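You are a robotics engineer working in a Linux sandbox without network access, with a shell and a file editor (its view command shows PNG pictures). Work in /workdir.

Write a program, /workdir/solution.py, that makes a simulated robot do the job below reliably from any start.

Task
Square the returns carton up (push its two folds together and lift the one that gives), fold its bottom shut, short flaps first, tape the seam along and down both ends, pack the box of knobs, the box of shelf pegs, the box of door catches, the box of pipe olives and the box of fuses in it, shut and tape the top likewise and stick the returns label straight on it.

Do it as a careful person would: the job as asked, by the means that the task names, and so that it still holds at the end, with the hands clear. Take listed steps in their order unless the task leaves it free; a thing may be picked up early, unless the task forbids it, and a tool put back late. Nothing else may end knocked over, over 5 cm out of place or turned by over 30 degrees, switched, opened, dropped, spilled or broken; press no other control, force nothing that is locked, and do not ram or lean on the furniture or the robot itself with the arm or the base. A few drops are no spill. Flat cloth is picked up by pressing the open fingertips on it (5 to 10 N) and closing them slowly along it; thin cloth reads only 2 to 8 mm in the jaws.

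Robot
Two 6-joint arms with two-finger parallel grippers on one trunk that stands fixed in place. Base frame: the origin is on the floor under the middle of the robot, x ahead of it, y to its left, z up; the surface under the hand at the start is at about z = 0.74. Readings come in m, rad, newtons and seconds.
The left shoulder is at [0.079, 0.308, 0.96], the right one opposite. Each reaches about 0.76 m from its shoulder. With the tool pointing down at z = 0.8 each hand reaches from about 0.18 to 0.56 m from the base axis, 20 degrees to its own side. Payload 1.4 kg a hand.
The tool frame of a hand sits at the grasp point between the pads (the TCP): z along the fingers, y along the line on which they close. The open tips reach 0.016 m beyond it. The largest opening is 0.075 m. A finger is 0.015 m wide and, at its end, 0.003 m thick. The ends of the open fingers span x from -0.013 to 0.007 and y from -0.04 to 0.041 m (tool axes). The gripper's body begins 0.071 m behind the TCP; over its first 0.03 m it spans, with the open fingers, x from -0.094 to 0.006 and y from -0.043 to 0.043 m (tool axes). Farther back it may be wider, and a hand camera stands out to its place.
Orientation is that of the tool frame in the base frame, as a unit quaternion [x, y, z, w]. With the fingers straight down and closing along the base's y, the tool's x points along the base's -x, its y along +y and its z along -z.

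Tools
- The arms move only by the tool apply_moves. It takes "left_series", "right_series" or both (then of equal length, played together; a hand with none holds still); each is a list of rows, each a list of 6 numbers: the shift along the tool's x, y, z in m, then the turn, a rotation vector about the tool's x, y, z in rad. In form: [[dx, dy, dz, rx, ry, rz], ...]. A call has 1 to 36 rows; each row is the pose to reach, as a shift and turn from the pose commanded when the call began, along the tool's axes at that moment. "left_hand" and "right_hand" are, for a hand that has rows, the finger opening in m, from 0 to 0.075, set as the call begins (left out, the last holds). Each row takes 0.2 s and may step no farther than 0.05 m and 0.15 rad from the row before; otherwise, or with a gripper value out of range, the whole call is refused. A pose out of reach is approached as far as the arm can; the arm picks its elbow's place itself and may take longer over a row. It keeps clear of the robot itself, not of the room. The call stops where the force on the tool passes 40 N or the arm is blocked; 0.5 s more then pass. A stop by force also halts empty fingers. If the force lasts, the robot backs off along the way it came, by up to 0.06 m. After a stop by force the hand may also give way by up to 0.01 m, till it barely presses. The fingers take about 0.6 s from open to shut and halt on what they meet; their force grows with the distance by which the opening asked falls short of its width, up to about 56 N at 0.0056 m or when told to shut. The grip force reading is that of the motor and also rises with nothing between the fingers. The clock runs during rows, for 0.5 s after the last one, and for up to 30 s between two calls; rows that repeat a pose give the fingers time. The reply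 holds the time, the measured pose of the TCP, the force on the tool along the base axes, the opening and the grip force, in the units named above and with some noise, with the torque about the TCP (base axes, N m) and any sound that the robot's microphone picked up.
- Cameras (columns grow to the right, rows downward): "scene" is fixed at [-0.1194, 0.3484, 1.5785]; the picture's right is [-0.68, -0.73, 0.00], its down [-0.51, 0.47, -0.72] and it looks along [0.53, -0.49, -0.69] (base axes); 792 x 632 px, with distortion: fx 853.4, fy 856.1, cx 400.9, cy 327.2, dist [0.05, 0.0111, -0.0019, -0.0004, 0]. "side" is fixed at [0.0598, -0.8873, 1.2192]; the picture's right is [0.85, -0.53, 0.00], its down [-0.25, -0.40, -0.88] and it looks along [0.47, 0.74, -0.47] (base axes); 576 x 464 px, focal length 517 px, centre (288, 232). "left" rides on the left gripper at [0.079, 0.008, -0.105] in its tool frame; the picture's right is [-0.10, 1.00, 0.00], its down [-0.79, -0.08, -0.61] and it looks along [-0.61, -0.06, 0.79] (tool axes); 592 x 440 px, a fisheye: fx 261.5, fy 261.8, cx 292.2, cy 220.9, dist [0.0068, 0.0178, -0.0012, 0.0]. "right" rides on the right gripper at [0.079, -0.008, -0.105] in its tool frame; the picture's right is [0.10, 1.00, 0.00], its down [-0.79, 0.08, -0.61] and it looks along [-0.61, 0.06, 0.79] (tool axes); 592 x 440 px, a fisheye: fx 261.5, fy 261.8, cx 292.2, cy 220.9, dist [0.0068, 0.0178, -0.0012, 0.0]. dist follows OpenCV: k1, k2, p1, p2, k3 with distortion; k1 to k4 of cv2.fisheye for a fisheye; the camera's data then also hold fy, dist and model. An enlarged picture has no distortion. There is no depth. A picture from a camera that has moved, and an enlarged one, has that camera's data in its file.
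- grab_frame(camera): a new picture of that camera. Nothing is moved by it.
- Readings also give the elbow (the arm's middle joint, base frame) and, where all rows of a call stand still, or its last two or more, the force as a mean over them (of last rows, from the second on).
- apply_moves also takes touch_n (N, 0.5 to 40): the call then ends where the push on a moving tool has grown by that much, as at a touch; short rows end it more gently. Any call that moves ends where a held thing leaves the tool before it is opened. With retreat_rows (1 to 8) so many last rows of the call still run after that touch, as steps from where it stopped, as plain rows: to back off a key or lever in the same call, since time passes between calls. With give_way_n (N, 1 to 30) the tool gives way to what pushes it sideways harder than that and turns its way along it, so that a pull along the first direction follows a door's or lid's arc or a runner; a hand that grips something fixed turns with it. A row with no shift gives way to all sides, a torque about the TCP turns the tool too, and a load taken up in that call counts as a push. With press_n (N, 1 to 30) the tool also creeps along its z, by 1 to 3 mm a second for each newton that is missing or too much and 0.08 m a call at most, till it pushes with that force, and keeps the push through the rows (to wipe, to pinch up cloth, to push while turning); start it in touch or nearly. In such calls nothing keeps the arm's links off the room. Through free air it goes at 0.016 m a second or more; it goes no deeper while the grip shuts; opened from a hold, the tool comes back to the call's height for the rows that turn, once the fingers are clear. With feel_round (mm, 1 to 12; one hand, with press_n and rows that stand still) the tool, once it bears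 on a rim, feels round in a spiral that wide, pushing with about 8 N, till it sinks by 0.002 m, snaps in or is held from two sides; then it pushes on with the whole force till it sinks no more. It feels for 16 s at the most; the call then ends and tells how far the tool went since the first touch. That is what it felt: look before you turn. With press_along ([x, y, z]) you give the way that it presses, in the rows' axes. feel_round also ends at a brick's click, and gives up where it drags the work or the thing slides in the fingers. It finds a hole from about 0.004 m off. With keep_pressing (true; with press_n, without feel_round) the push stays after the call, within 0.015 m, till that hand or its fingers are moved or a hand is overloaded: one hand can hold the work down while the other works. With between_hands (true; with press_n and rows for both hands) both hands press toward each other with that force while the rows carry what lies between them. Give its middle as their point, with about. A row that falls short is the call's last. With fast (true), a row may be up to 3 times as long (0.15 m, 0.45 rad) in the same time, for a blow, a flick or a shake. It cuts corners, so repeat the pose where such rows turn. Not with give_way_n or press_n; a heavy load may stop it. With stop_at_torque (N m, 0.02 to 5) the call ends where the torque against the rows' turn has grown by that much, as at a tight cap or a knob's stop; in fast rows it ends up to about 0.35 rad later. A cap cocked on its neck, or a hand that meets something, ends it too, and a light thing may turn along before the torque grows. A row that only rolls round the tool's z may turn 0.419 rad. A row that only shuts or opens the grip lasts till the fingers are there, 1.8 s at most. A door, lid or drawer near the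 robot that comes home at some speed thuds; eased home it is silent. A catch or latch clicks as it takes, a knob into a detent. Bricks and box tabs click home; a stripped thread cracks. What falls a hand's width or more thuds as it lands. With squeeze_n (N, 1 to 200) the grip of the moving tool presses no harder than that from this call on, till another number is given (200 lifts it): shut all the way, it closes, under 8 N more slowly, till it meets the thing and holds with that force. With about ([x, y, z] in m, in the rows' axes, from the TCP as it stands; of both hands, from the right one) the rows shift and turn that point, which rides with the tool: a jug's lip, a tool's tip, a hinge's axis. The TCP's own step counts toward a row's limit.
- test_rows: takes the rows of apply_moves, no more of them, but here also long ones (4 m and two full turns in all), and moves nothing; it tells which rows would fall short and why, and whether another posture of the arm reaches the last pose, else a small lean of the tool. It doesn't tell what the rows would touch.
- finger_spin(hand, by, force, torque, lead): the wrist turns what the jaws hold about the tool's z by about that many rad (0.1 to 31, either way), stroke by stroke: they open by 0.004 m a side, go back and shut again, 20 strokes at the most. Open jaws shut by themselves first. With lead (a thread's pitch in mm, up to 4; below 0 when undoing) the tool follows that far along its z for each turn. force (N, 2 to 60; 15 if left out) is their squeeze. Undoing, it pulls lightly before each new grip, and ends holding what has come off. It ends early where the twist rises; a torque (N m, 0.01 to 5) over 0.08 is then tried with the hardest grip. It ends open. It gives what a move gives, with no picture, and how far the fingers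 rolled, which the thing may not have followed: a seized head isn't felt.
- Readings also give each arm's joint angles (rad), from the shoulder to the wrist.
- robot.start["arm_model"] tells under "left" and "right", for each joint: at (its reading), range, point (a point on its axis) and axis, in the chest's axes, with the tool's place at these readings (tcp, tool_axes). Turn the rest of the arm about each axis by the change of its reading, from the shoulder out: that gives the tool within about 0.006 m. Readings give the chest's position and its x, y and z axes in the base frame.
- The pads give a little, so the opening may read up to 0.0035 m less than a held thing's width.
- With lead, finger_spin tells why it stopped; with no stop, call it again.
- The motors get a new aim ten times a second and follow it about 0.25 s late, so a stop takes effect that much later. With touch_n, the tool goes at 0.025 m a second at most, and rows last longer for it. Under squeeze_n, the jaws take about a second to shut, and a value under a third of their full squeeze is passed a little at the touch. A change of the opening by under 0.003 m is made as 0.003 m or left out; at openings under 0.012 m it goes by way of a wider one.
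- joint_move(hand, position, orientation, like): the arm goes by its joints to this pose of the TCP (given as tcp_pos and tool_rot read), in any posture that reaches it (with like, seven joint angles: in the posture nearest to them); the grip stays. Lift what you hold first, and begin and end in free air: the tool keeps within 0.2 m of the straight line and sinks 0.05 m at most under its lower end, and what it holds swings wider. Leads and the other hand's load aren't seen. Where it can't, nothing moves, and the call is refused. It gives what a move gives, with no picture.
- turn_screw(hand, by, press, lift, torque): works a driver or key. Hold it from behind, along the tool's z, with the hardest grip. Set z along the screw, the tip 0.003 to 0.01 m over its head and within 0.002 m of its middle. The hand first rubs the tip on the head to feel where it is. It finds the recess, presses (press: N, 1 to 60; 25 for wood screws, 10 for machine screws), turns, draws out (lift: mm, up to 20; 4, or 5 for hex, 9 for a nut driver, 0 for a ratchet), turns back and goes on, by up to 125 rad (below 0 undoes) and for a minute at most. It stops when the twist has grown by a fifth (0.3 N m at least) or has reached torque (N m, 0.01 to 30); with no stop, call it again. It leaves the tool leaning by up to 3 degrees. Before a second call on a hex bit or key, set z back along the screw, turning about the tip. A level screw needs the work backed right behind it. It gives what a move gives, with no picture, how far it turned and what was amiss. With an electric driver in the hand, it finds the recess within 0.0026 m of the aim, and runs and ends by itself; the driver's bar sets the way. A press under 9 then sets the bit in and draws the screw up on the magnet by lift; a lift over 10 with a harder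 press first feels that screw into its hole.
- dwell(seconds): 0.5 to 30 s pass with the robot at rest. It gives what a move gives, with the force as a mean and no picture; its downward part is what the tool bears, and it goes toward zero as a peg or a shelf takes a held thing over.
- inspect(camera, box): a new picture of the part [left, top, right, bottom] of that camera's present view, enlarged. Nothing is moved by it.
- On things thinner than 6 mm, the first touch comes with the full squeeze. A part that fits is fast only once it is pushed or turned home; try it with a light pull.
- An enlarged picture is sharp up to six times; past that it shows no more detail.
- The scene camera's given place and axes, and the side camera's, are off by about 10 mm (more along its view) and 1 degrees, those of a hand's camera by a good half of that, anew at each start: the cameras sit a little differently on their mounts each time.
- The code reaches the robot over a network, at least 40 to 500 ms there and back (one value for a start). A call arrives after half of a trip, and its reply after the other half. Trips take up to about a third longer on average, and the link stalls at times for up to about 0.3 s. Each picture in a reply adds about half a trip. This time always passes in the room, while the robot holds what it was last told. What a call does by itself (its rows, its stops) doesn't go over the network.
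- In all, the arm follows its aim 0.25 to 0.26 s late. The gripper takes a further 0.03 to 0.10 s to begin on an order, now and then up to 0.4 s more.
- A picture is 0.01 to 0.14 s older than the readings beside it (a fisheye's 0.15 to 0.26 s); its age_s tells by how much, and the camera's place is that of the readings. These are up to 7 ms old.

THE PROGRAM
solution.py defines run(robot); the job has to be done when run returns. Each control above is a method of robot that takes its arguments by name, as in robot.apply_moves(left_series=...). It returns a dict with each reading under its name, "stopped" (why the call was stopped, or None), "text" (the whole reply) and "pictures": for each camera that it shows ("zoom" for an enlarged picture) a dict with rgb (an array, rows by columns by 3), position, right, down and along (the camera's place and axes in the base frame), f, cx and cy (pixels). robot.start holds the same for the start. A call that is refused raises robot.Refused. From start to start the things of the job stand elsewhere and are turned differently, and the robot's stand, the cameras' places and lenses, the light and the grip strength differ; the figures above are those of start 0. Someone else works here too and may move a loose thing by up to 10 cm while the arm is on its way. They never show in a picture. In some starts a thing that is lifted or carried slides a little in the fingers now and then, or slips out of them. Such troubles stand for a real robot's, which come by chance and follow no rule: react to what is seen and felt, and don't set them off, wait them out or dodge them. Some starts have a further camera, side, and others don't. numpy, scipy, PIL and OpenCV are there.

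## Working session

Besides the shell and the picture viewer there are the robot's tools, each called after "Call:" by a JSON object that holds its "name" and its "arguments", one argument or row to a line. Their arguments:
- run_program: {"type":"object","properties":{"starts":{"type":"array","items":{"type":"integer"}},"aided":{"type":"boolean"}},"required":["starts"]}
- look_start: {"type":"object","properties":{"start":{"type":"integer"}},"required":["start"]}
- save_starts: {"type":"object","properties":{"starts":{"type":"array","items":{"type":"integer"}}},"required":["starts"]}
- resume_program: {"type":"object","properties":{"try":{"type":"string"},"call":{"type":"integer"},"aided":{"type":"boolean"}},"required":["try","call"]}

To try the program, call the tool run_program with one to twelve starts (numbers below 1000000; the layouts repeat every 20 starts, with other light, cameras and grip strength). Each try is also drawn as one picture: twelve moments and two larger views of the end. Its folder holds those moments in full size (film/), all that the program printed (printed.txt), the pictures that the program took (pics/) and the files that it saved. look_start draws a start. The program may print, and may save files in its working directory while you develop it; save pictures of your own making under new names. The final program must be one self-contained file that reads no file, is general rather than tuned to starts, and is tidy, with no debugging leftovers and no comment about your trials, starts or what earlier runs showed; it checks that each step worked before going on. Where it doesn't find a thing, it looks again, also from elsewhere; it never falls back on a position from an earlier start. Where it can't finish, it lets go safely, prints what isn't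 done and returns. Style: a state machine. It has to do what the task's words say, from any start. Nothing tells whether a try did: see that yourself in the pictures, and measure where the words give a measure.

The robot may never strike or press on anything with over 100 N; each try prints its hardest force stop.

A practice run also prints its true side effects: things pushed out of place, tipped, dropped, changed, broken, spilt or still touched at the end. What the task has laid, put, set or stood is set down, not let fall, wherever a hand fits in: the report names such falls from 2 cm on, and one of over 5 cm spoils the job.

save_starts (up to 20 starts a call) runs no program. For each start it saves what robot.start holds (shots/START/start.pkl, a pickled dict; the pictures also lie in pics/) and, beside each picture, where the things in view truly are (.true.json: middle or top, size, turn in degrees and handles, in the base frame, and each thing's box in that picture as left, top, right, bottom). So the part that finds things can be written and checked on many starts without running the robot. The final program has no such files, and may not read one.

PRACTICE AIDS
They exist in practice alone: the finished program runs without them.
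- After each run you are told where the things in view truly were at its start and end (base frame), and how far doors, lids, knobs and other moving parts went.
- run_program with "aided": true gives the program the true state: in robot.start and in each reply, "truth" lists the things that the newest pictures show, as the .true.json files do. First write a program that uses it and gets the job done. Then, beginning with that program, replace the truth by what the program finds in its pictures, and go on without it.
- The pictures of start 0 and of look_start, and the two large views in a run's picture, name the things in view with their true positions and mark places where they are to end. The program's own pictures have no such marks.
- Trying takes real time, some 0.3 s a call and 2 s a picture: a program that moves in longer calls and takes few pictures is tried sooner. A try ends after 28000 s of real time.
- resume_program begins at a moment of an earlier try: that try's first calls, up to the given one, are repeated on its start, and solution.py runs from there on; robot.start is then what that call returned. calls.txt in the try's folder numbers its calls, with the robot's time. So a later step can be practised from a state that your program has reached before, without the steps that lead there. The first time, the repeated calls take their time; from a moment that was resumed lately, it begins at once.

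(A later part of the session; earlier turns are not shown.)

```bash
cd /workdir && cat src/k_tape.py
```

```text
# ----------------------------------------------------------------------------
# Taping. The right hand draws the gun over the carton from its +x end to its -x end, the handle leading,
# while the left hand holds the flaps and the carton down.
# ----------------------------------------------------------------------------
AT_END, LANDING, ON_TOP, DOWN_THE_END = END + ROLLER, END - 0.015, LID + ROLLER, LID - 0.052
HOLDING, STEADYING, BRACED = vec(2, 0, -15), vec(0, -2.5, -13), vec(-2, -1.5, -14)


def handle_grip(place, lean, side, cant=0.0):
    """The tool in the gun's frame, leaning toward the roller and canted round the handle.
    Its camera is on the roller's side, or (-1) on the other."""
    R = rot(X, cant) @ axes(vec(np.sin(lean), 0, -np.cos(lean)), x=times(side, X))
    return pose(vec(place, HANDLE[1], 0.008 * np.abs(cant) - 0.002), R)


HANDLE_OPENING = 0.054
WORKING_GRIP = handle_grip(-0.19, rad(22), 1)


def gun_at(carton, x, z, tilt):
    """The gun with its roller at a place in the plane of the seam, its handle raised by some angle (degrees)."""
    ahead = vec(np.cos(rad(tilt)), 0, -np.sin(rad(tilt)))
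    side = vec(np.sin(rad(tilt)), 0, np.cos(rad(tilt)))
    return carton.T @ pose(vec(x, 0, z), columns(ahead, side, np.cross(ahead, side)))


def gun_way(first, last):
    """Places, tilts and pushes of the gun: up the first end, along the top, over the edge, down the other end,
    the cut, and away."""
    x = vec(AT_END, AT_END, 0.075, 0, ROLLER - END, -END, -AT_END - 0.012, -AT_END, -AT_END, -AT_END - 0.03)
    z = vec(DOWN_THE_END, LID, *[ON_TOP] * 3, ON_TOP + 0.008, ON_TOP, *[DOWN_THE_END] * 3)
    tilt = vec(first, first, first - 20, (first + last) / 2 - 10, last + 10, last, last, last, 60, 55)
    return x, z, tilt, vec((-6, -6, 0, 0, 0, 0, 0, 6, 5, 0), 0, (0, 0, -7, -7, -7, 0, 0, 0, 0, 0))


class Taping(Folding):
    def rate_handle(self, poses):
        """How well the right hand can come down on the lying gun in each of some poses."""
        return self.rate("right", chained(over(poses, 0.07), poses), HANDLE_OPENING, ("table", GUN), gripped=self.room["table"])

    def free_for_gun(self, ways):
        """For each row of places, whether the gun can go through them; it may be touching something now."""
        gun = self.things[GUN]
        room = self.room_at(gun, np.concatenate([gun.T[None], ways.reshape(-1, 4, 4)]), [GUN])
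        return room[1:].reshape(ways.shape[:2]).min(1) > min(room[0] - 0.004, 0.004)

    def tow_gun(self, goal):
        """Draws the gun by a fingertip behind the boss of its hub, so that its handle comes nearer to a goal."""
        gun, arm = self.things[GUN], self.arms["right"]
        hub, way = at(gun.T, HUB + 0.026 * Z), at(goal, HANDLE) - at(gun.T, HANDLE)
        aside, far, turn, lean = (v[:, 0] for v in choices(rad(np.arange(-90, 91, 30)), (0.04, 0.07, 0.1), rad([-20, 0, 20]),
                                                           rad(np.arange(0, 66, 5))))
        ahead = heading(yaw_of(way) + aside)
        start, pull = tip_at(hub - 0.022 * ahead, aimed(yaw_of(hub - SHOULDER["right"]) + turn, lean)), times(far, ahead)
        poses = np.stack([raised(start, 0.035), start, shifted(start, pull)], 1)
        room = self.rate("right", poses, but=[GUN])
        free = self.free_for_gun(shifted(gun.T, times(vec(0.5, 1), pull[:, None])))
        score = 1 - norm(way - pull) + 2 * np.minimum(room, 0.012) - 0.01 * lean + 5 * self.whim(len(room))
        k = best(np.where(free & (room > 0.002), score, -1), "reach the gun")
        note("  tow", pull[k].round(3), deg(lean[k]), room[k].round(3))  # DEV
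        self.approach("right", poses[k], 0)
        if not self.confirm(GUN, "right"):
            raise Moved("the tape gun isn't where it was thought to be")
        _, start, end = shifted(poses[k], at(self.things[GUN].T, HUB) - at(gun.T, HUB))
        self.move({"right": raised(start, 0.015)})
        self.settle("right")
        self.move({"right": raised(start, -0.004)}, speed=0.04)
        self.move({"right": Path(chained(start, start, end), times(vec(0, 3, 3), ahead[k]) - 4 * Z)}, speed=0.05, hold=1)
        self.move({"right": raised(arm.now, vec(0, 0.05))})
        self.enter(GUN, self.things[GUN].placed(shifted(self.things[GUN].T, pull[k])))
        self.confirm(GUN, "right")

    def shift_gun(self, places, worth):
        """Takes the gun to the best of some places, or part of the way there: close over the table, or,
        if only a canted hand reaches it, along the table in a grip too light to roll it. Where no grip
        will do, it is towed."""
        def way(place, share):
            return between(gun.T @ pose(HANDLE), place @ pose(HANDLE), share) @ pose(-HANDLE)

        gun, arm, shares, stages = self.things[GUN], self.arms["right"], vec(1, 0.65, 0.35), vec(0.25, 0.5, 0.75)
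        keep = np.argsort(-worth)[:150]
        goal = places[keep[0]] if len(keep) else self.taken_from.get(GUN, gun.T)
        places, worth = way(places[keep, None], shares).reshape(-1, 4, 4), (worth[keep, None] - 0.1 * (1 - shares)).ravel()
        free = self.free_for_gun(way(places[:, None], np.append(stages, 1)))
        places, worth = places[free], worth[free]
        place, lean, side, cant = choices((-0.195, -0.235, -0.275), rad([-34, -22, -10, 0, 10, 22, 34, 46]), (1, -1),
                                          rad([0, -12, -28, -42, -54, 12, 28, 42]))
        grips = handle_grip(place, lean, side, cant)
        picks = self.rate_handle(gun.T @ grips)
        picks[gaps_of(arm.balls(arm.linkage.inverse(gun.T @ grips[:, 0])[0], 0.02), [], gripped=gun.bounds()) < -0.008] = -1
        ease = 1.5 * np.minimum(picks, 0.016) + (0.2 * place - 0.04 * np.abs(cant) - 0.015 * np.abs(lean))[:, 0] + self.whim(len(picks))
        plans = []
        for i in [i for i in np.argsort(-ease) if picks[i] > 0.003 and len(places)]:
            room = np.minimum(self.rate_handle(places[:, None] @ grips[i]),
                              self.rate("right", way(places[:, None], stages) @ grips[i], 0.02, ("table", GUN)))
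            score = np.where(room > 0.003, ease[i] + np.minimum(room, 0.014) + worth + 1, -1)
            if score.max() > 0:
                plans.append((score.max(), i, np.argmax(score)))
            if len(plans) == 10:
                break
        if not plans:
            return self.tow_gun(goal)
        _, i, k = max(plans)
        note("  gun to", origin(places[k]).round(3), deg(yaw_of(axis(places[k], 0))).round(), worth[k].round(3), picks[i].round(3), place[i], deg(lean[i]), side[i], deg(cant[i]))  # DEV
        dragged = abs(cant[i, 0]) > rad(20)
        self.grasp("right", GUN, grips[i, 0], HANDLE_OPENING, squeeze=18 if dragged else None)
        gun = self.things[GUN]
        poses = way(places[k], np.linspace(0, 1, 9)) @ grips[i, 0]
        if dragged:
            arm.weight = 0.0
            self.move({"right": Path(poses, 2 * unit(origin(poses[-1]) - origin(poses[0])), NOWHERE)}, speed=0.06, turn=0.35, hold=1)
        else:
            self.move({"right": raised(poses, 0.012)}, speed=0.08, turn=0.5, hold=1)
        self.leave("right", places[k], HANDLE_OPENING)

    def gun_places(self, reach, turns):
        """Free places for the gun round the one where it was found, and how far they are from that."""
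        line = np.linspace(-reach, reach, 15 if reach > 0.03 else 5)
        dx, dy, turn = choices(line, line, turns)
        middle = self.taken_from.get(GUN, self.things[GUN].T) @ pose(GUN_MIDDLE)
        places = (shifted(middle, vec(dx, dy, 0)) @ pose(R=rot(Z, turn)) @ pose(-GUN_MIDDLE))[:, 0]
        zone = [block(site, LENGTH + 0.3, WIDTH + 0.15, 0.3) for site in (self.bottom_site, self.top_site) if reach > 0.03]
        free = self.room_at(self.things[GUN], places, [GUN], zone) > 0.015
        return places[free], (np.hypot(dx, dy) + 0.08 * np.abs(turn))[free, 0]

    def resting_places(self):
        """Places where the gun can be taken and laid down in the working grip."""
        places, far = self.gun_places(0.22, rad(np.arange(0, 101, 10)))
        room = self.rate_handle(places[:, None] @ WORKING_GRIP)
        return places[room > 0.008], (np.minimum(room, 0.018) - 0.1 * far)[room > 0.008]

    def berth(self):
        """The room that the gun needs on its way to the best of those places."""
        gun, (places, worth) = self.things[GUN], self.resting_places()
        way = between(gun.T, places[np.argmax(worth)], vec(0.5, 1)) if len(places) else []
        return [(T, half + 0.02) for place in way for T, half in gun.placed(place).bounds()]

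    def take_gun(self):
        for _ in range(6):
            if self.rate_handle(self.things[GUN].T @ WORKING_GRIP[None, None])[0] < 0.004:
                self.shift_gun(*self.resting_places())
        self.pick("right", GUN, WORKING_GRIP, HANDLE_OPENING)

    def lay_gun(self):
        places, worth = self.resting_places()
        self.put("right", places[best(worth + 1, "lay the gun down")], HANDLE_OPENING)

    def stow_gun(self):
        """Puts the gun back as it was found."""
        for _ in range(6):
            distance, angle = gap(self.things[GUN].T @ pose(GUN_MIDDLE), self.taken_from[GUN] @ pose(GUN_MIDDLE))
            if distance < 0.026 and angle < rad(14):
                return
            places, far = self.gun_places(0.014, rad([-8, -4, 0, 4, 8]))
            self.shift_gun(places, -0.6 * far)
        raise Trouble("the gun isn't back in its place")

    def plan_taping(self, carton):
        """The gun's tilts at the two ends, and the left hand's holds: across the seam, beside it, and behind the gun.
        The last has to be near the middle, or the gun would spin the carton round it."""
        shut, right, left = carton.folded(range(4), SHUT), self.arms["right"], self.arms["left"]
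        gun, in_hand = Gun(), inv(WORKING_GRIP)
        held = np.column_stack([at(in_hand, gun.balls()[:, :3]), gun.balls()[:, 3]])
        first, last = choices((95, 100, 105, 110), (20, 25, 30, 35))
        x, z, tilt, push = gun_way(first[:, 0], last[:, 0])
        poses = gun_at(carton, x, z, tilt) @ WORKING_GRIP
        wrench = (Path(poses, np.tile(along(carton.T, push), (len(poses), 1)), origin(in_hand)).wrench
                  + Path(poses, (gun.weight - right.weight) * Z, at(in_hand, gun.middle)).wrench).reshape(len(poses), -1, 6)
        room = self.rate("right", poses, 0.02, ["carton", GUN], touched=shut.blocks(), held=held, wrench=wrench)
        k = int(np.argmax(np.minimum(room, 0.015) - 0.0002 * (np.abs(first - 105) + np.abs(last - 30))[:, 0]))
        postures = right.bearing(poses[k], wrench[k])
        (middles, radii), (commanded, _) = (right.linkage.balls(Q, 0.02, held) for Q in postures)

        def hold(poses, width, force, stages, cost, **exempt):
            """The robot keeps the arms apart as they are commanded, which is well ahead of where they press."""
            other = middles[stages].reshape(-1, 3), np.tile(radii, len(middles[stages]))
            wrench = np.append(along(carton.T, force), NOWHERE)
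            room = np.minimum(self.rate("left", chained(raised(poses, 0.073), poses), width, ["carton", GUN], other=other, **exempt),
                              self.rate("left", poses, width, list(self.room), wrench=wrench))
            told = left.bearing(poses[:, 0], wrench)[1]
            strain = left.strain(poses[:, 0], told)
            room, fine = np.minimum(room, 0.1 - 0.095 * strain), room > -0.01
            told_other = commanded[stages, :FINGERS.stop].reshape(-1, 3), np.tile(radii[:FINGERS.stop], len(middles[stages]))
            for Q in (told[fine], left.linkage.inverse(raised(poses[fine, 0], 0.035))[0]):
                P, sizes = left.balls(Q)
                room[fine] = np.minimum(room[fine], off_balls(P[:, :BODY.start], sizes[:BODY.start], *told_other) - 0.023)
            i = int(np.argmax(2 * np.minimum(room, 0.016) - 0.014 * strain - cost[:, 0] + self.whim(len(cost))))
            return room[i], inv(carton.T) @ poses[i, 0]

        x, lean, tip, turn, face = choices((-0.01, -0.03, -0.05, -0.07), rad(np.arange(0, 46, 5)), rad([-8, 0, 8]), rad([-15, 0, 15]), (0, math.pi))
        across = hold(carton.T @ tip_at(vec(x, 0, LID), rot(X, tip) @ aimed(turn, lean, face)), OPEN, 1.2 * HOLDING, slice(3),
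                      0.05 * np.abs(x + 0.03) + 0.02 * np.abs(tip) + 0.015 * np.abs(turn), gripped=shut.blocks())
        x, yaw, lean, roll = choices((-0.1, -0.08, -0.06, -0.04, -0.02), rad(np.arange(-130, -19, 10)),
                                     rad(np.arange(30, 73, 7)), rad(np.arange(-180, 180, 30)))
        beside = hold(tip_at(at(carton.T, vec(x, 0.064, LID)), aimed(yaw, lean, roll)), 0, STEADYING, slice(2, 7),
                      0.1 * np.abs(x + 0.04), touched=shut.blocks())
        x, y, yaw, lean, roll = choices((-0.07, -0.05, -0.03), (0.012, 0.03, 0.048), rad(np.arange(-140, -59, 10)),
                                        rad(np.arange(35, 71, 7)), rad(np.arange(-180, 180, 30)))
        behind = hold(tip_at(at(carton.T, vec(x, y, LID)), aimed(yaw, lean, roll)), 0, BRACED, slice(6, None),
                      0.15 * np.abs(x + 0.03) + 0.4 * y, touched=shut.blocks())
        rooms, holds = zip(across, beside, behind)
        note("  taping", first[k], last[k], room[k].round(3), *(f"| {r:.3f} {at(T, TIP)[:2].round(3)} {axis(T, 2).round(2)}" for r, T in zip(rooms, holds)))  # DEV
        return min(room[k], *rooms), (first[k, 0], last[k, 0]), holds

    def set_for_taping(self):
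        """Where the arms have little room for taping the carton, draws it to a place at the site where they have more."""
        self.watch()
        for _ in range(2):
            room = self.plan_taping(self.carton)[0]
            if room > (0.008, 0.004)[self.tries[self.state] % 2] and gap(self.carton.T, self.set_at(self.site).T)[0] < 0.05:
                return
            goals = [self.set_at(nudged(self.site, vec(x, -0.004, 0, 0, 0, rad(turn))))
                     for x, turn in ((0.004, 1), (0.014, 4), (-0.01, -1), (0.025, 6))]
            rooms = np.array([self.plan_taping(goal)[0] for goal in goals]) - 0.001 * np.arange(len(goals))
            if rooms.max() < min(room + 0.003, 0.01):
                return
            self.draw_to(goals[np.argmax(rooms)])

    def hold_flaps(self, hold):
        """Presses both long flaps down with the open left hand, then narrows it to the seam."""
        self.travel({"left": raised(self.carton.T @ hold, 0.072)}, {"left": OPEN}, margin=0.015)
        self.confirm_carton(["left"])
        T, push = self.carton.T @ hold, along(self.carton.T, HOLDING)
        self.move({"left": raised(T, 0.066)})
        self.settle("left")
        self.move({"left": Path(raised(T, vec(0.045, 0.02, 0)), times(vec(0.13, 0.67, 1.2), push))}, speed=0.06)
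        if self.off_course("left")[2] > 0.018:
            raise Trouble("the flaps haven't gone down")
        self.eyes.expect(self.carton.folded(range(4), SHUT), carton_doubt(0.006, 0.04, 0.03, dict.fromkeys(LONG, 0.05)))
        self.watch(["left"])
        aside = abs(at(inv(self.carton.T) @ self.arms["left"].now, TIP)[1])
        note("  hold aside", round(aside, 4))  # DEV
        if aside > 0.016:
            raise Trouble("the left hand has slid off the seam")
        self.move({"left": Path(T, push)}, grip={"left": 0.028 + 1.6 * aside}, hold=3)
        self.eyes.expect(self.carton.folded(range(4), SHUT), carton_doubt(0.004, 0.03, 0.02))

    def gauge_gun(self):
        """Looks at the gun in the hand, for where its roller is."""
        name, grip, width = self.holding["right"]
        tool = self.arms["right"].now
        gun = HeldGun(tool, grip)
        views = self.views(corners(gun.bounds()), ["right"])
        for view in views:
            view.screen = view.screen[:-len(self.arms["right"].held)]
        fit = self.eyes.refine(gun, views, vec(0.003, 0.001, 0.003, 0.01, 0.05, 0.01), self.screens(), 0, starts=(30, 4, 1))
        self.show("gauge", views, fit)  # DEV
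        note("  roller in hand off by", (1000 * at(inv(gun.T), origin(fit.thing.T))).round(1))  # DEV
        if fit.share < 0.25:
            raise Slipped("the gun has slipped in the hand")
        if fit.share > 0.4:
            self.holding["right"] = name, inv(fit.thing.T) @ tool, width

    def roller(self):
        """Where the gun's roller is, in the carton's frame."""
        p = origin(inv(self.carton.T) @ self.arms["right"].now @ inv(self.holding["right"][1]))
        note("    roller", (1000 * p).round(), self.heard.count("rip"), "snap" in self.heard)  # DEV
        return p

    def draw(self, x, z, tilt, push=NOWHERE, speed=0.04, lead=NOWHERE, brace=None, hold=0):
        """Takes the roller through some places with some push, and has the left hand change its own to brace."""
        grip = self.holding["right"][1]
        poses = shifted(gun_at(self.carton, np.atleast_1d(x), z, np.asarray(tilt, float)) @ grip, along(self.carton.T, lead))
        paths = {"right": Path(poses, along(self.carton.T, push), origin(inv(grip)))}
        if brace is not None:
            paths["left"] = Path(self.arms["left"].goal, along(self.carton.T, brace))
        self.move(paths, speed, 0.45, hold=hold)
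        self.check_hold("right")

    def roll_end(self, end, start, stop, tilt, brace):
        """Rolls up or down an end of the carton; again, if the roller slips over the edge or too little tape
        is heard to come off. Gives the roller's distance along the carton."""
        for attempt, force in enumerate((6, 6.5, 7)):
            self.heard = []
            self.draw(end * (AT_END + 0.012), start, tilt, speed=0.06)
            self.settle("right")
            self.draw(end * (AT_END - 0.006), start, tilt)
            x, lead = self.roller()[0], NOWHERE
            for share in (0.5, 1):
                self.draw(x, start, tilt, -end * share * force * X, 0.08, lead, brace)
                there = self.roller()
                lead = -min(2 * max(there[2] - start, 0), 0.025) * Z
                if abs(there[0] - x) > 0.02:
                    start -= 0.005 * (start > stop)
                    break
            else:
                self.draw(x, stop, tilt, -end * force * X, lead=lead * (start < stop), hold=1)
                there = self.roller()
                if abs(there[0] - x) < 0.02 and (self.heard.count("rip") >= 2 or attempt):
                    return x
            clear = there[2] + 0.012 * (there[2] > LID)
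            self.draw(vec(there[0], end * (AT_END + 0.012)), clear, tilt, speed=0.08)
            self.eyes.loosen(carton_doubt(0.005, 0.05))
            self.watch(["left"])
        raise Trouble("the roller doesn't stay on the carton's end")

    def roll_top(self, start, places, z, tilts, lead=NOWHERE):
        """Presses the roller on the seam, rolls it from place to place, steering by where it has got to,
        and eases off."""
        self.draw(start, z, np.interp(start, *tilts), vec(-1.5, 0, -8), 0.08, lead * Y, hold=1)
        for x in places:
            self.draw(x, z, np.interp(x, *tilts), -7.5 * Z, 0.05, lead)
            there = self.roller()
            lead = np.clip(lead + (vec(x, 0, 0) - there) * (0.8, 0.6, 0), -0.02, 0.02)
            if abs(there[0] - x) > 0.045 or abs(there[1]) > 0.03 or there[2] < z - 0.025:
                raise Trouble("the roller has left the seam")
        self.draw(there[0], z, np.interp(x, *tilts), -1.5 * Z, 0.08)
        return lead

    def start_strip(self, first, on_top):
        """Tapes up the first end and over the edge. Gives the roller's height on the top, and its lead there."""
        self.gauge_gun()
        self.watch()
        x = self.roll_end(1, DOWN_THE_END, LID - 0.012, first, HOLDING + 0.5 * X)
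        self.draw(x, self.roller()[2], first, speed=0.08, brace=HOLDING - X)
        self.heard = []
        self.draw(vec(x + 0.004, x, LANDING), vec(LID, LID + 0.026, LID + 0.022), first - vec(0, 5, 10), speed=0.06)
        self.settle("right")
        self.draw(LANDING, ON_TOP - 0.006, first - 10)
        z = min(self.roller()[2], ON_TOP - 0.002)
        lead = self.roll_top(LANDING, (0.085, 0.062), z, on_top)
        if "rip" not in self.heard:
            raise Trouble("no tape comes off on the seam")
        return z, lead

    def tape(self):
        """One strip: up the first end, along the seam, down the other end, and the cut."""
        self.set_for_taping()
        self.take_gun()
        score, (first, last), (across, beside, behind) = self.plan_taping(self.carton)
        best(np.array([score + 0.006]), "tape the carton where it stands")
        xs, zs, tilts, _ = gun_way(first, last)
        self.approach("right", gun_at(self.carton, xs[:3] + vec(0.035, 0, 0), zs[:3], tilts[:3]) @ WORKING_GRIP, margin=0.018)
        self.check_hold("right")
        unheld, on_top = self.carton, (xs[4:0:-1], tilts[4:0:-1])
        try:
            self.hold_flaps(across)
            z, lead = self.start_strip(first, on_top)
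        except Trouble:
            self.eyes.expect(unheld.placed(self.carton.T), carton_doubt(0.004, 0.03))
            raise
        self.shift_hold(beside)
        self.roll_top(self.roller()[0] + 0.005, (0.025, -0.015, -0.055, -0.085, -0.1, xs[4]), z, on_top, lead)
        self.draw(xs[5:7], z + vec(0.008, 0), last, speed=0.06)
        self.shift_hold(behind)
        x = self.roll_end(-1, z - 0.023, DOWN_THE_END, last, BRACED)
        self.cut(x)
        self.taped = self.state
        self.draw(x - vec(0, 0.03), DOWN_THE_END, 55, speed=0.08, brace=STEADYING)
        self.lift_left()
        self.travel({"left": PARKED["left"]})
        self.draw(x - 0.035, LID + 0.04, 55, speed=0.12)
        self.lay_gun()

    def lift_left(self):
        T = self.arms["left"].now
        self.move({"left": chained(T, raised(T, 0.055))}, speed=0.12)

    def shift_hold(self, hold):
        """Takes the left hand off the carton and presses it down elsewhere with a fingertip."""
        self.lift_left()
        self.travel({"left": raised(self.carton.T @ hold, 0.035)}, {"left": 0}, margin=0.012)
        self.eyes.loosen(carton_doubt(0.004, 0.04, flaps=dict.fromkeys(LONG, 0.06)))
        self.watch(["left"])
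        away, push = np.sign(at(hold, TIP)[0] - self.roller()[0]) * X, along(self.carton.T, STEADYING)
        for farther in (0, 0.012, 0.025):
            T = self.carton.T @ shifted(hold, farther * away)
            with contextlib.suppress(Crowded):
                return self.move({"left": Path(chained(raised(T, 0.02), T, T), times(vec(0, 0, 1), push))}, speed=0.08, tested=True)
        raise Trouble("the left hand finds no room on the carton")

    def cut(self, x):
        """Tilts the gun against the end till its blade is heard to part the tape."""
        self.heard = []
        for tilt, force in ((45, 4), (56, 5), (66, 6), (75, 6)):
            there = self.roller()[0]
            if "snap" in self.heard:
                return
            if there > x + 0.03:
                raise Trouble("the roller has slipped off the carton's end")
            self.draw(there, DOWN_THE_END, tilt, force * X, speed=0.05)

    def taped_share(self, line, hand, normal):
        """How much of a line on the carton shows tape: it has another colour than the card beside it, or a glare."""
        P = at(self.carton.T, line[:, None, None] + times([(-0.01, -0.014, -0.037, -0.046), (0.01, 0.014, 0.037, 0.046)], Y) + 0.002 * normal)
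        self.face(hand, P[::4, 0, 0], along(self.carton.T, normal), 0.7)
        view = self.eyes.take(hand)
        tones, seen = view.sample(P, self.carton.blocks())
        more = tones[:, :, :2].mean(2) - tones[:, :, 2:].mean(2)
        more[..., 0] = 0.5 * np.maximum(more[..., 0], 0)
        seen = seen.all(2)
        shown = (norm(more) * seen).sum(1) > 0.06 * seen.sum(1)
        note("  tape", "".join("?" if not s.any() else str(int(np.clip(30 * m[s].mean(), 0, 9))) for m, s in zip(norm(more), seen)))  # DEV
        im = view.rgb.copy(); [cv2.circle(im, tuple(p.round().astype(int).tolist()), 1, (0, 255, 0), -1) for p in view.project(P[::3]).reshape(-1, 2)]; cv2.imwrite(f"see/{self.calls():04d}_tape.jpg", im[:, :, ::-1])  # DEV
        return shown[seen.any(1)].mean() if seen.any() else 0.0

    def check_tape(self):
        self.stand_back()
        self.eyes.loosen(carton_doubt(0.006, 0.05, flaps=dict.fromkeys(LONG, 0.04)))
        self.watch()
        if self.least(LONG) < 70:
            return False
        self.eyes.carton = self.carton.folded(range(4), SHUT)
        down = LID - np.arange(0.006, 0.034, 0.003)
        return (self.taped_share(vec(np.arange(0.006 - END, END - 0.005, 0.004), 0, LID), "right", Z) > 0.92
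                and self.taped_share(vec(END, 0, down), "right", X) > 0.75
                and self.taped_share(vec(-END, 0, down), "left", -X) > 0.75)
```

```bash
cd /workdir && cat src/g_bench.py
```

```text
# ----------------------------------------------------------------------------
# What all steps share: looking, making way, picking up and putting down.
# ----------------------------------------------------------------------------
SURE = 0.66


class Moved(Trouble):
    """A thing is not where it was when the step was planned."""


def best(score, why, least=0.0):
    """The index of the best of some choices, if that is good enough."""
    k = int(np.argmax(score))
    note(f"  plan {why}: {score[k]:.4f} ({int((score > least).sum())} of {len(score)})")  # DEV
    if score[k] < least:
        raise Trouble(f"the arms can't {why}")
    return k


def hovering(T, by=0.06):
    """A tool drawn off its work, half up and half back."""
    return shifted(T, times(by, unit(Z - axis(T, 2))))


def over(T, by):
    """The same, but in the plane of the jaws."""
    up = Z - times(axis(T, 1) @ Z, axis(T, 1))
    return shifted(T, times(by, unit(up - axis(T, 2))))


def gazes(target, distances):
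    """Tool poses from which a hand's camera has a point in plain sight, beside the fingers."""
    azimuth, height, roll, far = choices(rad(np.arange(0, 360, 20)), rad([28, 42, 56, 70, 84]),
                                         rad(np.arange(0, 360, 30)), distances)
    ray = aimed(azimuth, math.pi / 2 - height, roll)
    return pose(target - times(far, ray[..., 2]), ray @ rot(X, rad(-22))) @ inv(HAND_CAMERA)


def downward(Q, poses):
    """The worth of looking from above."""
    return 3 * along(poses @ HAND_CAMERA, rot(X, rad(22))[:, 2]) @ -Z


class Bench(Motion):
    """The robot at its bench, and what it knows of the things there."""

    def __init__(self, robot):
        super().__init__(robot)
        self.things = {}
        self.holding = {}
        self.taken_from = {}

    @property
    def carton(self):
        return self.eyes.carton

    def whim(self, shape):
        """A little chance for the scores of some choices, so that a step that failed is tried another way."""
        tries = self.tries[self.state]
        return 0.002 * min(tries, 3) * np.random.default_rng(tries).random(shape)

    def enter(self, name, thing):
        """Notes where a thing lies."""
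        self.things[name] = thing
        self.room[name] = thing.bounds()

    def screens(self, *but):
        """What may hide a thing from a camera."""
        return self.blocks((*FIXTURES, "card", "unseen", *but))

    def swept(self, hand, poses, width=0.0):
        """The balls of an arm in all of some poses."""
        middles, radii = self.arms[hand].balls(self.arms[hand].linkage.inverse(poses.reshape(-1, 4, 4))[0], width)
        return middles.reshape(-1, 3), np.tile(radii, len(middles))

    def vantage(self, hand, target, other, distances=(0.3, 0.38, 0.46), worth=None, solid=()):
        """A pose near the present one from which to look at a point, clear of the other arm's balls.
        Where there is none, the hand's parking pose."""
        arm = self.arms[hand]
        poses = gazes(target, distances)
        room = self.rate(hand, poses, arm.width, solid=solid, held=arm.held, other=other and (other[0], other[1] + 0.012))
        poses, room = poses[room > 0.01, 0], room[room > 0.01]
        if not len(poses):
            return PARKED[hand]
        Q = arm.linkage.inverse(poses)[0]
        score = 60 * np.minimum(room, 0.03) - 0.5 * joint_distance(Q, arm.joints) + 0.8 * axis(poses, 2) @ -Z
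        score += 3 * np.minimum(SIDE[hand] * (origin(poses)[:, 1] - target[1]), 0.2)
        return poses[np.argmax(score + (worth(Q, poses) if worth else 0))]

    def approach(self, hand, poses, width=None, margin=0.025, sweep=()):
        """Takes a hand to the first of some poses. Before that, the other arm gets out of the way of all
        of them, and of the blocks that the work will sweep through."""
        arm, idle, poses = self.arms[hand], self.arms[OTHER[hand]], poses.reshape(-1, 4, 4)
        widest, sweep = max(arm.width, width or 0), [(T, half + 0.02) for T, half in sweep]
        way = self.way(hand, poses[0], widest, None, margin / 2)
        middles, radii = self.swept(hand, poses if way is None else chained(arm.linkage.forward(way[::-3]), poses), widest)
        if gaps_of(idle.balls(), [*self.blocks(FIXTURES), *sweep], other=(middles, radii + 0.024)) < 0.01:
            aside = self.vantage(idle.hand, origin(self.carton.T), (middles, radii + 0.018), solid=sweep)
            blocked = self.ways({idle.hand: aside}, {idle.hand: idle.width}, margin) is None
            self.travel(PARKED if blocked else {idle.hand: aside})
        self.travel({hand: poses[0]}, None if width is None else {hand: width}, margin)

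    def retreat(self, hands):
        """Draws some hands off their work, each the way that is the freest and keeps off the other arm."""
        paths = {}
        for arm in map(self.arms.get, hands):
            T, other = arm.goal, self.arms[OTHER[arm.hand]]
            home, away = (unit(way * (1, 1, 0)) for way in (SHOULDER[arm.hand] - origin(T), origin(T) - origin(other.goal)))
            ways = chained(hovering(T), backed(T, 0.05), raised(T, 0.06), shifted(T, 0.04 * (Z + [home, away])), raised(T, 0.02))
            apart = off_balls(*arm.balls(arm.linkage.inverse(ways)[0]), *other.balls())
            score = np.minimum(self.rate(arm.hand, ways[:, None], arm.width, held=arm.held), 0.02) + 0.5 * np.minimum(apart, 0.035)
            paths[arm.hand] = ways[np.argmax(score)]
        if paths:
            self.move(paths, speed=0.12)

    def make_way(self, hand, blocks):
        """Parks an arm if it is in one of some blocks."""
        if gaps_of(self.arms[hand].balls(), blocks) < 0:
            self.travel({hand: PARKED[hand]})

    def face(self, hand, points, normal, least):
        """Takes a hand's camera to where it sees some points of a surface, near enough to its normal (a cosine)."""
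        def worth(Q, poses):
            eyes = origin(poses @ HAND_CAMERA)
            return 10 * (np.minimum(unit(eyes - middle) @ normal, least) - screened(eyes[:, None], points, self.carton.blocks()).mean(1))

        middle = points.mean(0)
        self.travel({hand: self.vantage(hand, middle, self.arms[OTHER[hand]].balls(), (0.22, 0.28, 0.36), worth)})

    def stand_back(self, hands=HANDS):
        """Takes hands to where they see the carton."""
        def worth(Q, poses):
            """The arm is not to hide the carton from the scene camera."""
            middles, radii = self.arms[hand].balls(Q)
            return 300 * self.whim(len(Q)) - 2.5 * behind(origin(self.eyes.fixed["scene"].T), points, middles, radii).mean(-1)

        target, points, goals = origin(self.carton.T), corners(self.carton.blocks()[1::3] + self.carton.blocks()[::3]), {}
        for hand in hands:
            other = OTHER[hand]
            balls = self.swept(other, goals[other], OPEN) if other in goals else self.arms[other].balls()
            goals[hand] = self.vantage(hand, target, balls, worth=worth)
        self.travel(goals)

    def views(self, P, hands=HANDS):
        """New views of some points, from the fixed cameras and from the hands that face them."""
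        views = [self.eyes.take(name, P) for name in self.eyes.fixed]
        for arm in map(self.arms.get, hands):
            rays = unit(at(inv(arm.linkage.camera(arm.joints)), P))
            if np.mean((rays[:, 2] > 0.55) & (rays[:, 1] < 0.3)) > 0.15:
                views.append(self.eyes.take(arm.hand))
        return views

    def shapes(self):
        """The shapes that the carton may have come to."""
        return [self.carton]

    def watch(self, hands=HANDS, sure=0.68):
        """Looks at the carton. Where too little of its outline is as expected, searches for it, also in other shapes.
        Either way up it has much the same outline, so both are tried while it is being turned over."""
        views, others = self.views(corners(self.carton.blocks()), hands), self.screens("carton")
        fit = self.eyes.fit(views, others)
        self.show("watch", views, fit)  # DEV
        if fit.share < sure:
            views = [self.eyes.take(name) for name in self.eyes.fixed] + [view for view in views if view.camera in HANDS]
            fit = self.seek(views, others, self.shapes(), fit)
        if self.state is State.TURN and abs(axis(fit.thing.T, 2)[2]) > 0.9:
            fit = self.rival(views, others, fit, fit.thing.placed(fit.thing.T @ pose(R=rot(X, math.pi))).grounded())
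        fit = self.unfold(views, others, fit)
        if fit.share < 0.5 or fit.count < 40:
            raise Trouble("the carton isn't seen")
        self.eyes.believe(fit)
        for view, T in zip(views, fit.cameras):
            view.T = T
        self.views_seen = views

    def seek(self, views, others, shapes, fit):
        """The best fit of the carton in any of some shapes, anywhere near."""
        known = self.eyes.carton, self.eyes.cov.copy()
        for shape, reach, turn in [(shape, *how) for how in ((0.14, 36), (0.2, 88)) for shape in shapes]:
            if turn > 36 and fit.share > 0.65:
                break
            tilt = 0.08 if np.abs(Z @ shape.T[:3, :3]).max() < 0.99 else 0.004
            loose = carton_doubt(0.01, 0.06, 0.1, dict.fromkeys(range(4), 0.15), height=0.003 + 0.1 * tilt, tilt=tilt)
            for guess in search(views[-3:], shape, reach, rad(np.arange(-turn, turn + 1, 4)), 3):
                self.eyes.expect(guess, loose)
                trial = self.eyes.fit(views, others, starts=(16, 4))
                if trial.evidence > fit.evidence + 10:
                    fit, known = trial, (guess, self.eyes.cov.copy())
            if fit.share > 0.85:
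                break
        self.eyes.carton, self.eyes.cov = known
        self.show("seek", views, fit)  # DEV
        return fit

    def unfold(self, views, others, fit):
        """A better fit, where one of the upper flaps stands otherwise than it was thought to."""
        met, carton = np.concatenate(fit.met), fit.thing
        for side in range(4):
            own = met[fit.part == 3 * side + 1]
            if len(own) < 6 or np.mean(own > 0.3) > 0.7:
                continue
            angles = rad(np.arange(-20, 116 if self.state > State.STAND else 32, 4))
            scores = [sum(evidence(Outline(view, carton.folded([side], angle), others).met(1.5)) for view in views)
                      for angle in angles]
            carton = carton.folded([side], angles[int(np.argmax(scores))])
        if max(abs(angle - fit.thing.flaps[key]) for key, angle in carton.flaps.items()) < rad(6):
            return fit
        return self.rival(views, others, fit, carton)

    def rival(self, views, others, fit, carton):
        """The better of a fit and that of the carton in another shape."""
        known = self.eyes.carton, self.eyes.cov.copy()
        self.eyes.expect(carton, carton_doubt(0.004, 0.03, 0.03, dict.fromkeys(range(4), 0.06), height=0.002))
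        trial = self.eyes.fit(views, others, starts=(8, 1))
        self.show("rival", views, trial)  # DEV
        if trial.evidence > fit.evidence + 5:
            return trial
        self.eyes.carton, self.eyes.cov = known
        return fit

    def confirm_carton(self, hands=HANDS):
        """Looks at the carton once more before touching it."""
        before = self.carton.T
        self.eyes.loosen(carton_doubt(0.003, 0.015, 0.005))
        self.watch(hands)
        distance, angle = gap(before, self.carton.T)
        if distance > 0.02 or angle > 0.15:
            raise Moved("the carton has moved")

    def find(self, name):
        """Searches the table for a thing, from one place after another."""
        thing, hunch, likely = self.things[name], None, None
        middle = at(thing.T, thing.heart)
        self.room.pop(name, None)
        for reach, offset in ((0.15, NOWHERE), (0.2, 0.05 * X), (0.2, -0.05 * X), (0.7, 0.15 * Y), (0.7, -0.15 * Y), (0.7, 0.1 * X)):
            target = at(hunch.T, hunch.heart) if hunch else middle + offset
            hand = "left" if target[1] > -0.1 else "right"
            self.make_way(OTHER[hand], [block(pose(target + 0.2 * Z), 0.2, 0.2, 0.4)])
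            self.travel({hand: self.vantage(hand, target, self.arms[OTHER[hand]].balls(), (0.24, 0.3, 0.38), downward)})
            views = [self.eyes.take(camera) for camera in (*self.eyes.fixed, hand)]
            spans = [np.clip(middle[i] + vec(-reach, reach), *limits) for i, limits in enumerate(self.table)]
            found, merit = self.eyes.locate(thing.postures(), views, *spans, self.screens())
            self.show("find " + name, views, self.eyes.last)  # DEV
            again = found and hunch and gap(found.T, hunch.T)[0] < 0.012
            if merit > SURE and (again or np.array_equal(found.size, thing.postures()[0].size)):
                return self.enter(name, found)
            hunch, likely = (None, found) if again else (found, likely)
        self.enter(name, likely or thing)
        if not likely:
            raise Trouble(f"the {name} can't be found")

    def confirm(self, name, hand):
        """Looks at a thing from close by, before it is touched or after it has been put down."""
        thing = self.things[name]
        views = self.views(corners(thing.bounds()), [hand])
        fit = self.eyes.refine(thing, views, doubt(0.005, 0.1, 0.003), self.screens(name), starts=(30, 4, 1))
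        self.show("confirm " + name, views, fit)  # DEV
        if fit.merit > 0.58:
            self.enter(name, fit.thing.placed(level(fit.thing.T, origin(thing.T)[2])))
        else:
            self.find(name)
        distance, angle = gap(thing.T, self.things[name].T)
        return distance < 0.02 and angle < 0.3

    def grasp(self, hand, name, grip, opening, skew=0.0, squeeze=None):
        """Grips a thing with the tool at a pose in the thing's frame; a skewed grip turns it into line."""
        def place():
            return self.things[name].T @ pose(R=rot(Z, skew)) @ grip

        self.approach(hand, chained(over(place(), 0.07), place()), opening)
        arm = self.arms[hand]
        if not self.confirm(name, hand) or arm.linkage.inverse(over(place(), vec(0.04, 0)))[1].min() < 0:
            raise Moved(f"the {name} isn't where it was thought to be")
        thing = self.things[name]
        self.taken_from.setdefault(name, thing.T)
        self.move({hand: over(place(), 0.04)})
        self.settle(hand)
        self.move({hand: place()}, speed=0.07)
        self.settle(hand)
        off = self.off_course(hand)
        if off[2] > 0.008 or abs(off @ axis(arm.goal, 1)) > 0.01 or norm(off) > 0.016:
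            self.move({hand: over(place(), 0.05)})
            raise Trouble(f"the {hand} hand doesn't get down round the {name}")
        self.grip({hand: 0}, squeeze_n=squeeze or thing.squeeze)
        across, size = np.abs(axis(grip, 1)), 2 * thing.bounds()[0][1]
        if arm.width > across @ size + 0.002:
            self.move({hand: raised(arm.goal, 0.003)}, hold=4)
        if not size[np.argmax(across)] - 0.008 < arm.width < across @ size + 0.008:
            self.grip({hand: opening})
            raise Trouble(f"the {hand} hand has missed the {name}")
        off, jaws = self.off_course(hand), axis(arm.goal, 1)
        grip, balls = shifted(grip, along(inv(thing.T), off - (off @ jaws) * jaws)), thing.balls()
        arm.take(thing.weight, at(inv(grip), thing.middle), np.column_stack([at(inv(grip), balls[:, :3]), balls[:, 3]]))
        self.holding[hand] = name, grip, arm.width
        del self.room[name]

    def pick(self, hand, name, grip, opening, skew=0.0):
        self.grasp(hand, name, grip, opening, skew)
        self.move({hand: over(self.arms[hand].goal, 0.05)})
        self.check_hold(hand)

    def check_hold(self, hand):
        name, _, width = self.holding[hand]
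        if self.arms[hand].width < width - self.things[name].play:
            raise Slipped(f"the {name} has slipped in the {hand} hand")

    def release(self, hand, place, opening):
        """Opens the hand where the thing that it holds has come to rest."""
        name = self.holding.pop(hand)[0]
        self.arms[hand].let_go()
        self.grip({hand: opening})
        self.enter(name, self.things[name].placed(place))

    def put(self, hand, place, opening):
        """Carries what a hand holds to a place on the table and leaves it there."""
        T = place @ self.holding[hand][1]
        self.approach(hand, chained(over(T, 0.05), T), margin=0.018)
        self.check_hold(hand)
        self.move({hand: chained(raised(T, 0.02), raised(T, 0.008))})
        self.leave(hand, place, opening)

    def leave(self, hand, place, opening):
        name, grip, _ = self.holding[hand]
        self.move({hand: raised(place @ grip, -0.003)}, speed=0.04)
        self.release(hand, place, opening)
        self.move({hand: over(place @ grip, vec(0.03, 0.07))}, speed=0.15, hold=1)
        self.confirm(name, hand)

    def room_at(self, thing, places, but=(), also=()):
        """How far a thing would be from everything else at some places; below zero also where it overhangs."""
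        P = at(places[:, None], spread(thing.placed(pose()).bounds()))
        foot, (low, high) = P[:, -25:, :2], np.transpose(self.table)
        room = np.minimum(foot - low, high - foot).min((1, 2)) - 0.005
        on = room > 0
        room[on] = off_blocks(P[on], [*self.blocks((*FIXTURES, *but)), *also]).min(1)
        return room
```

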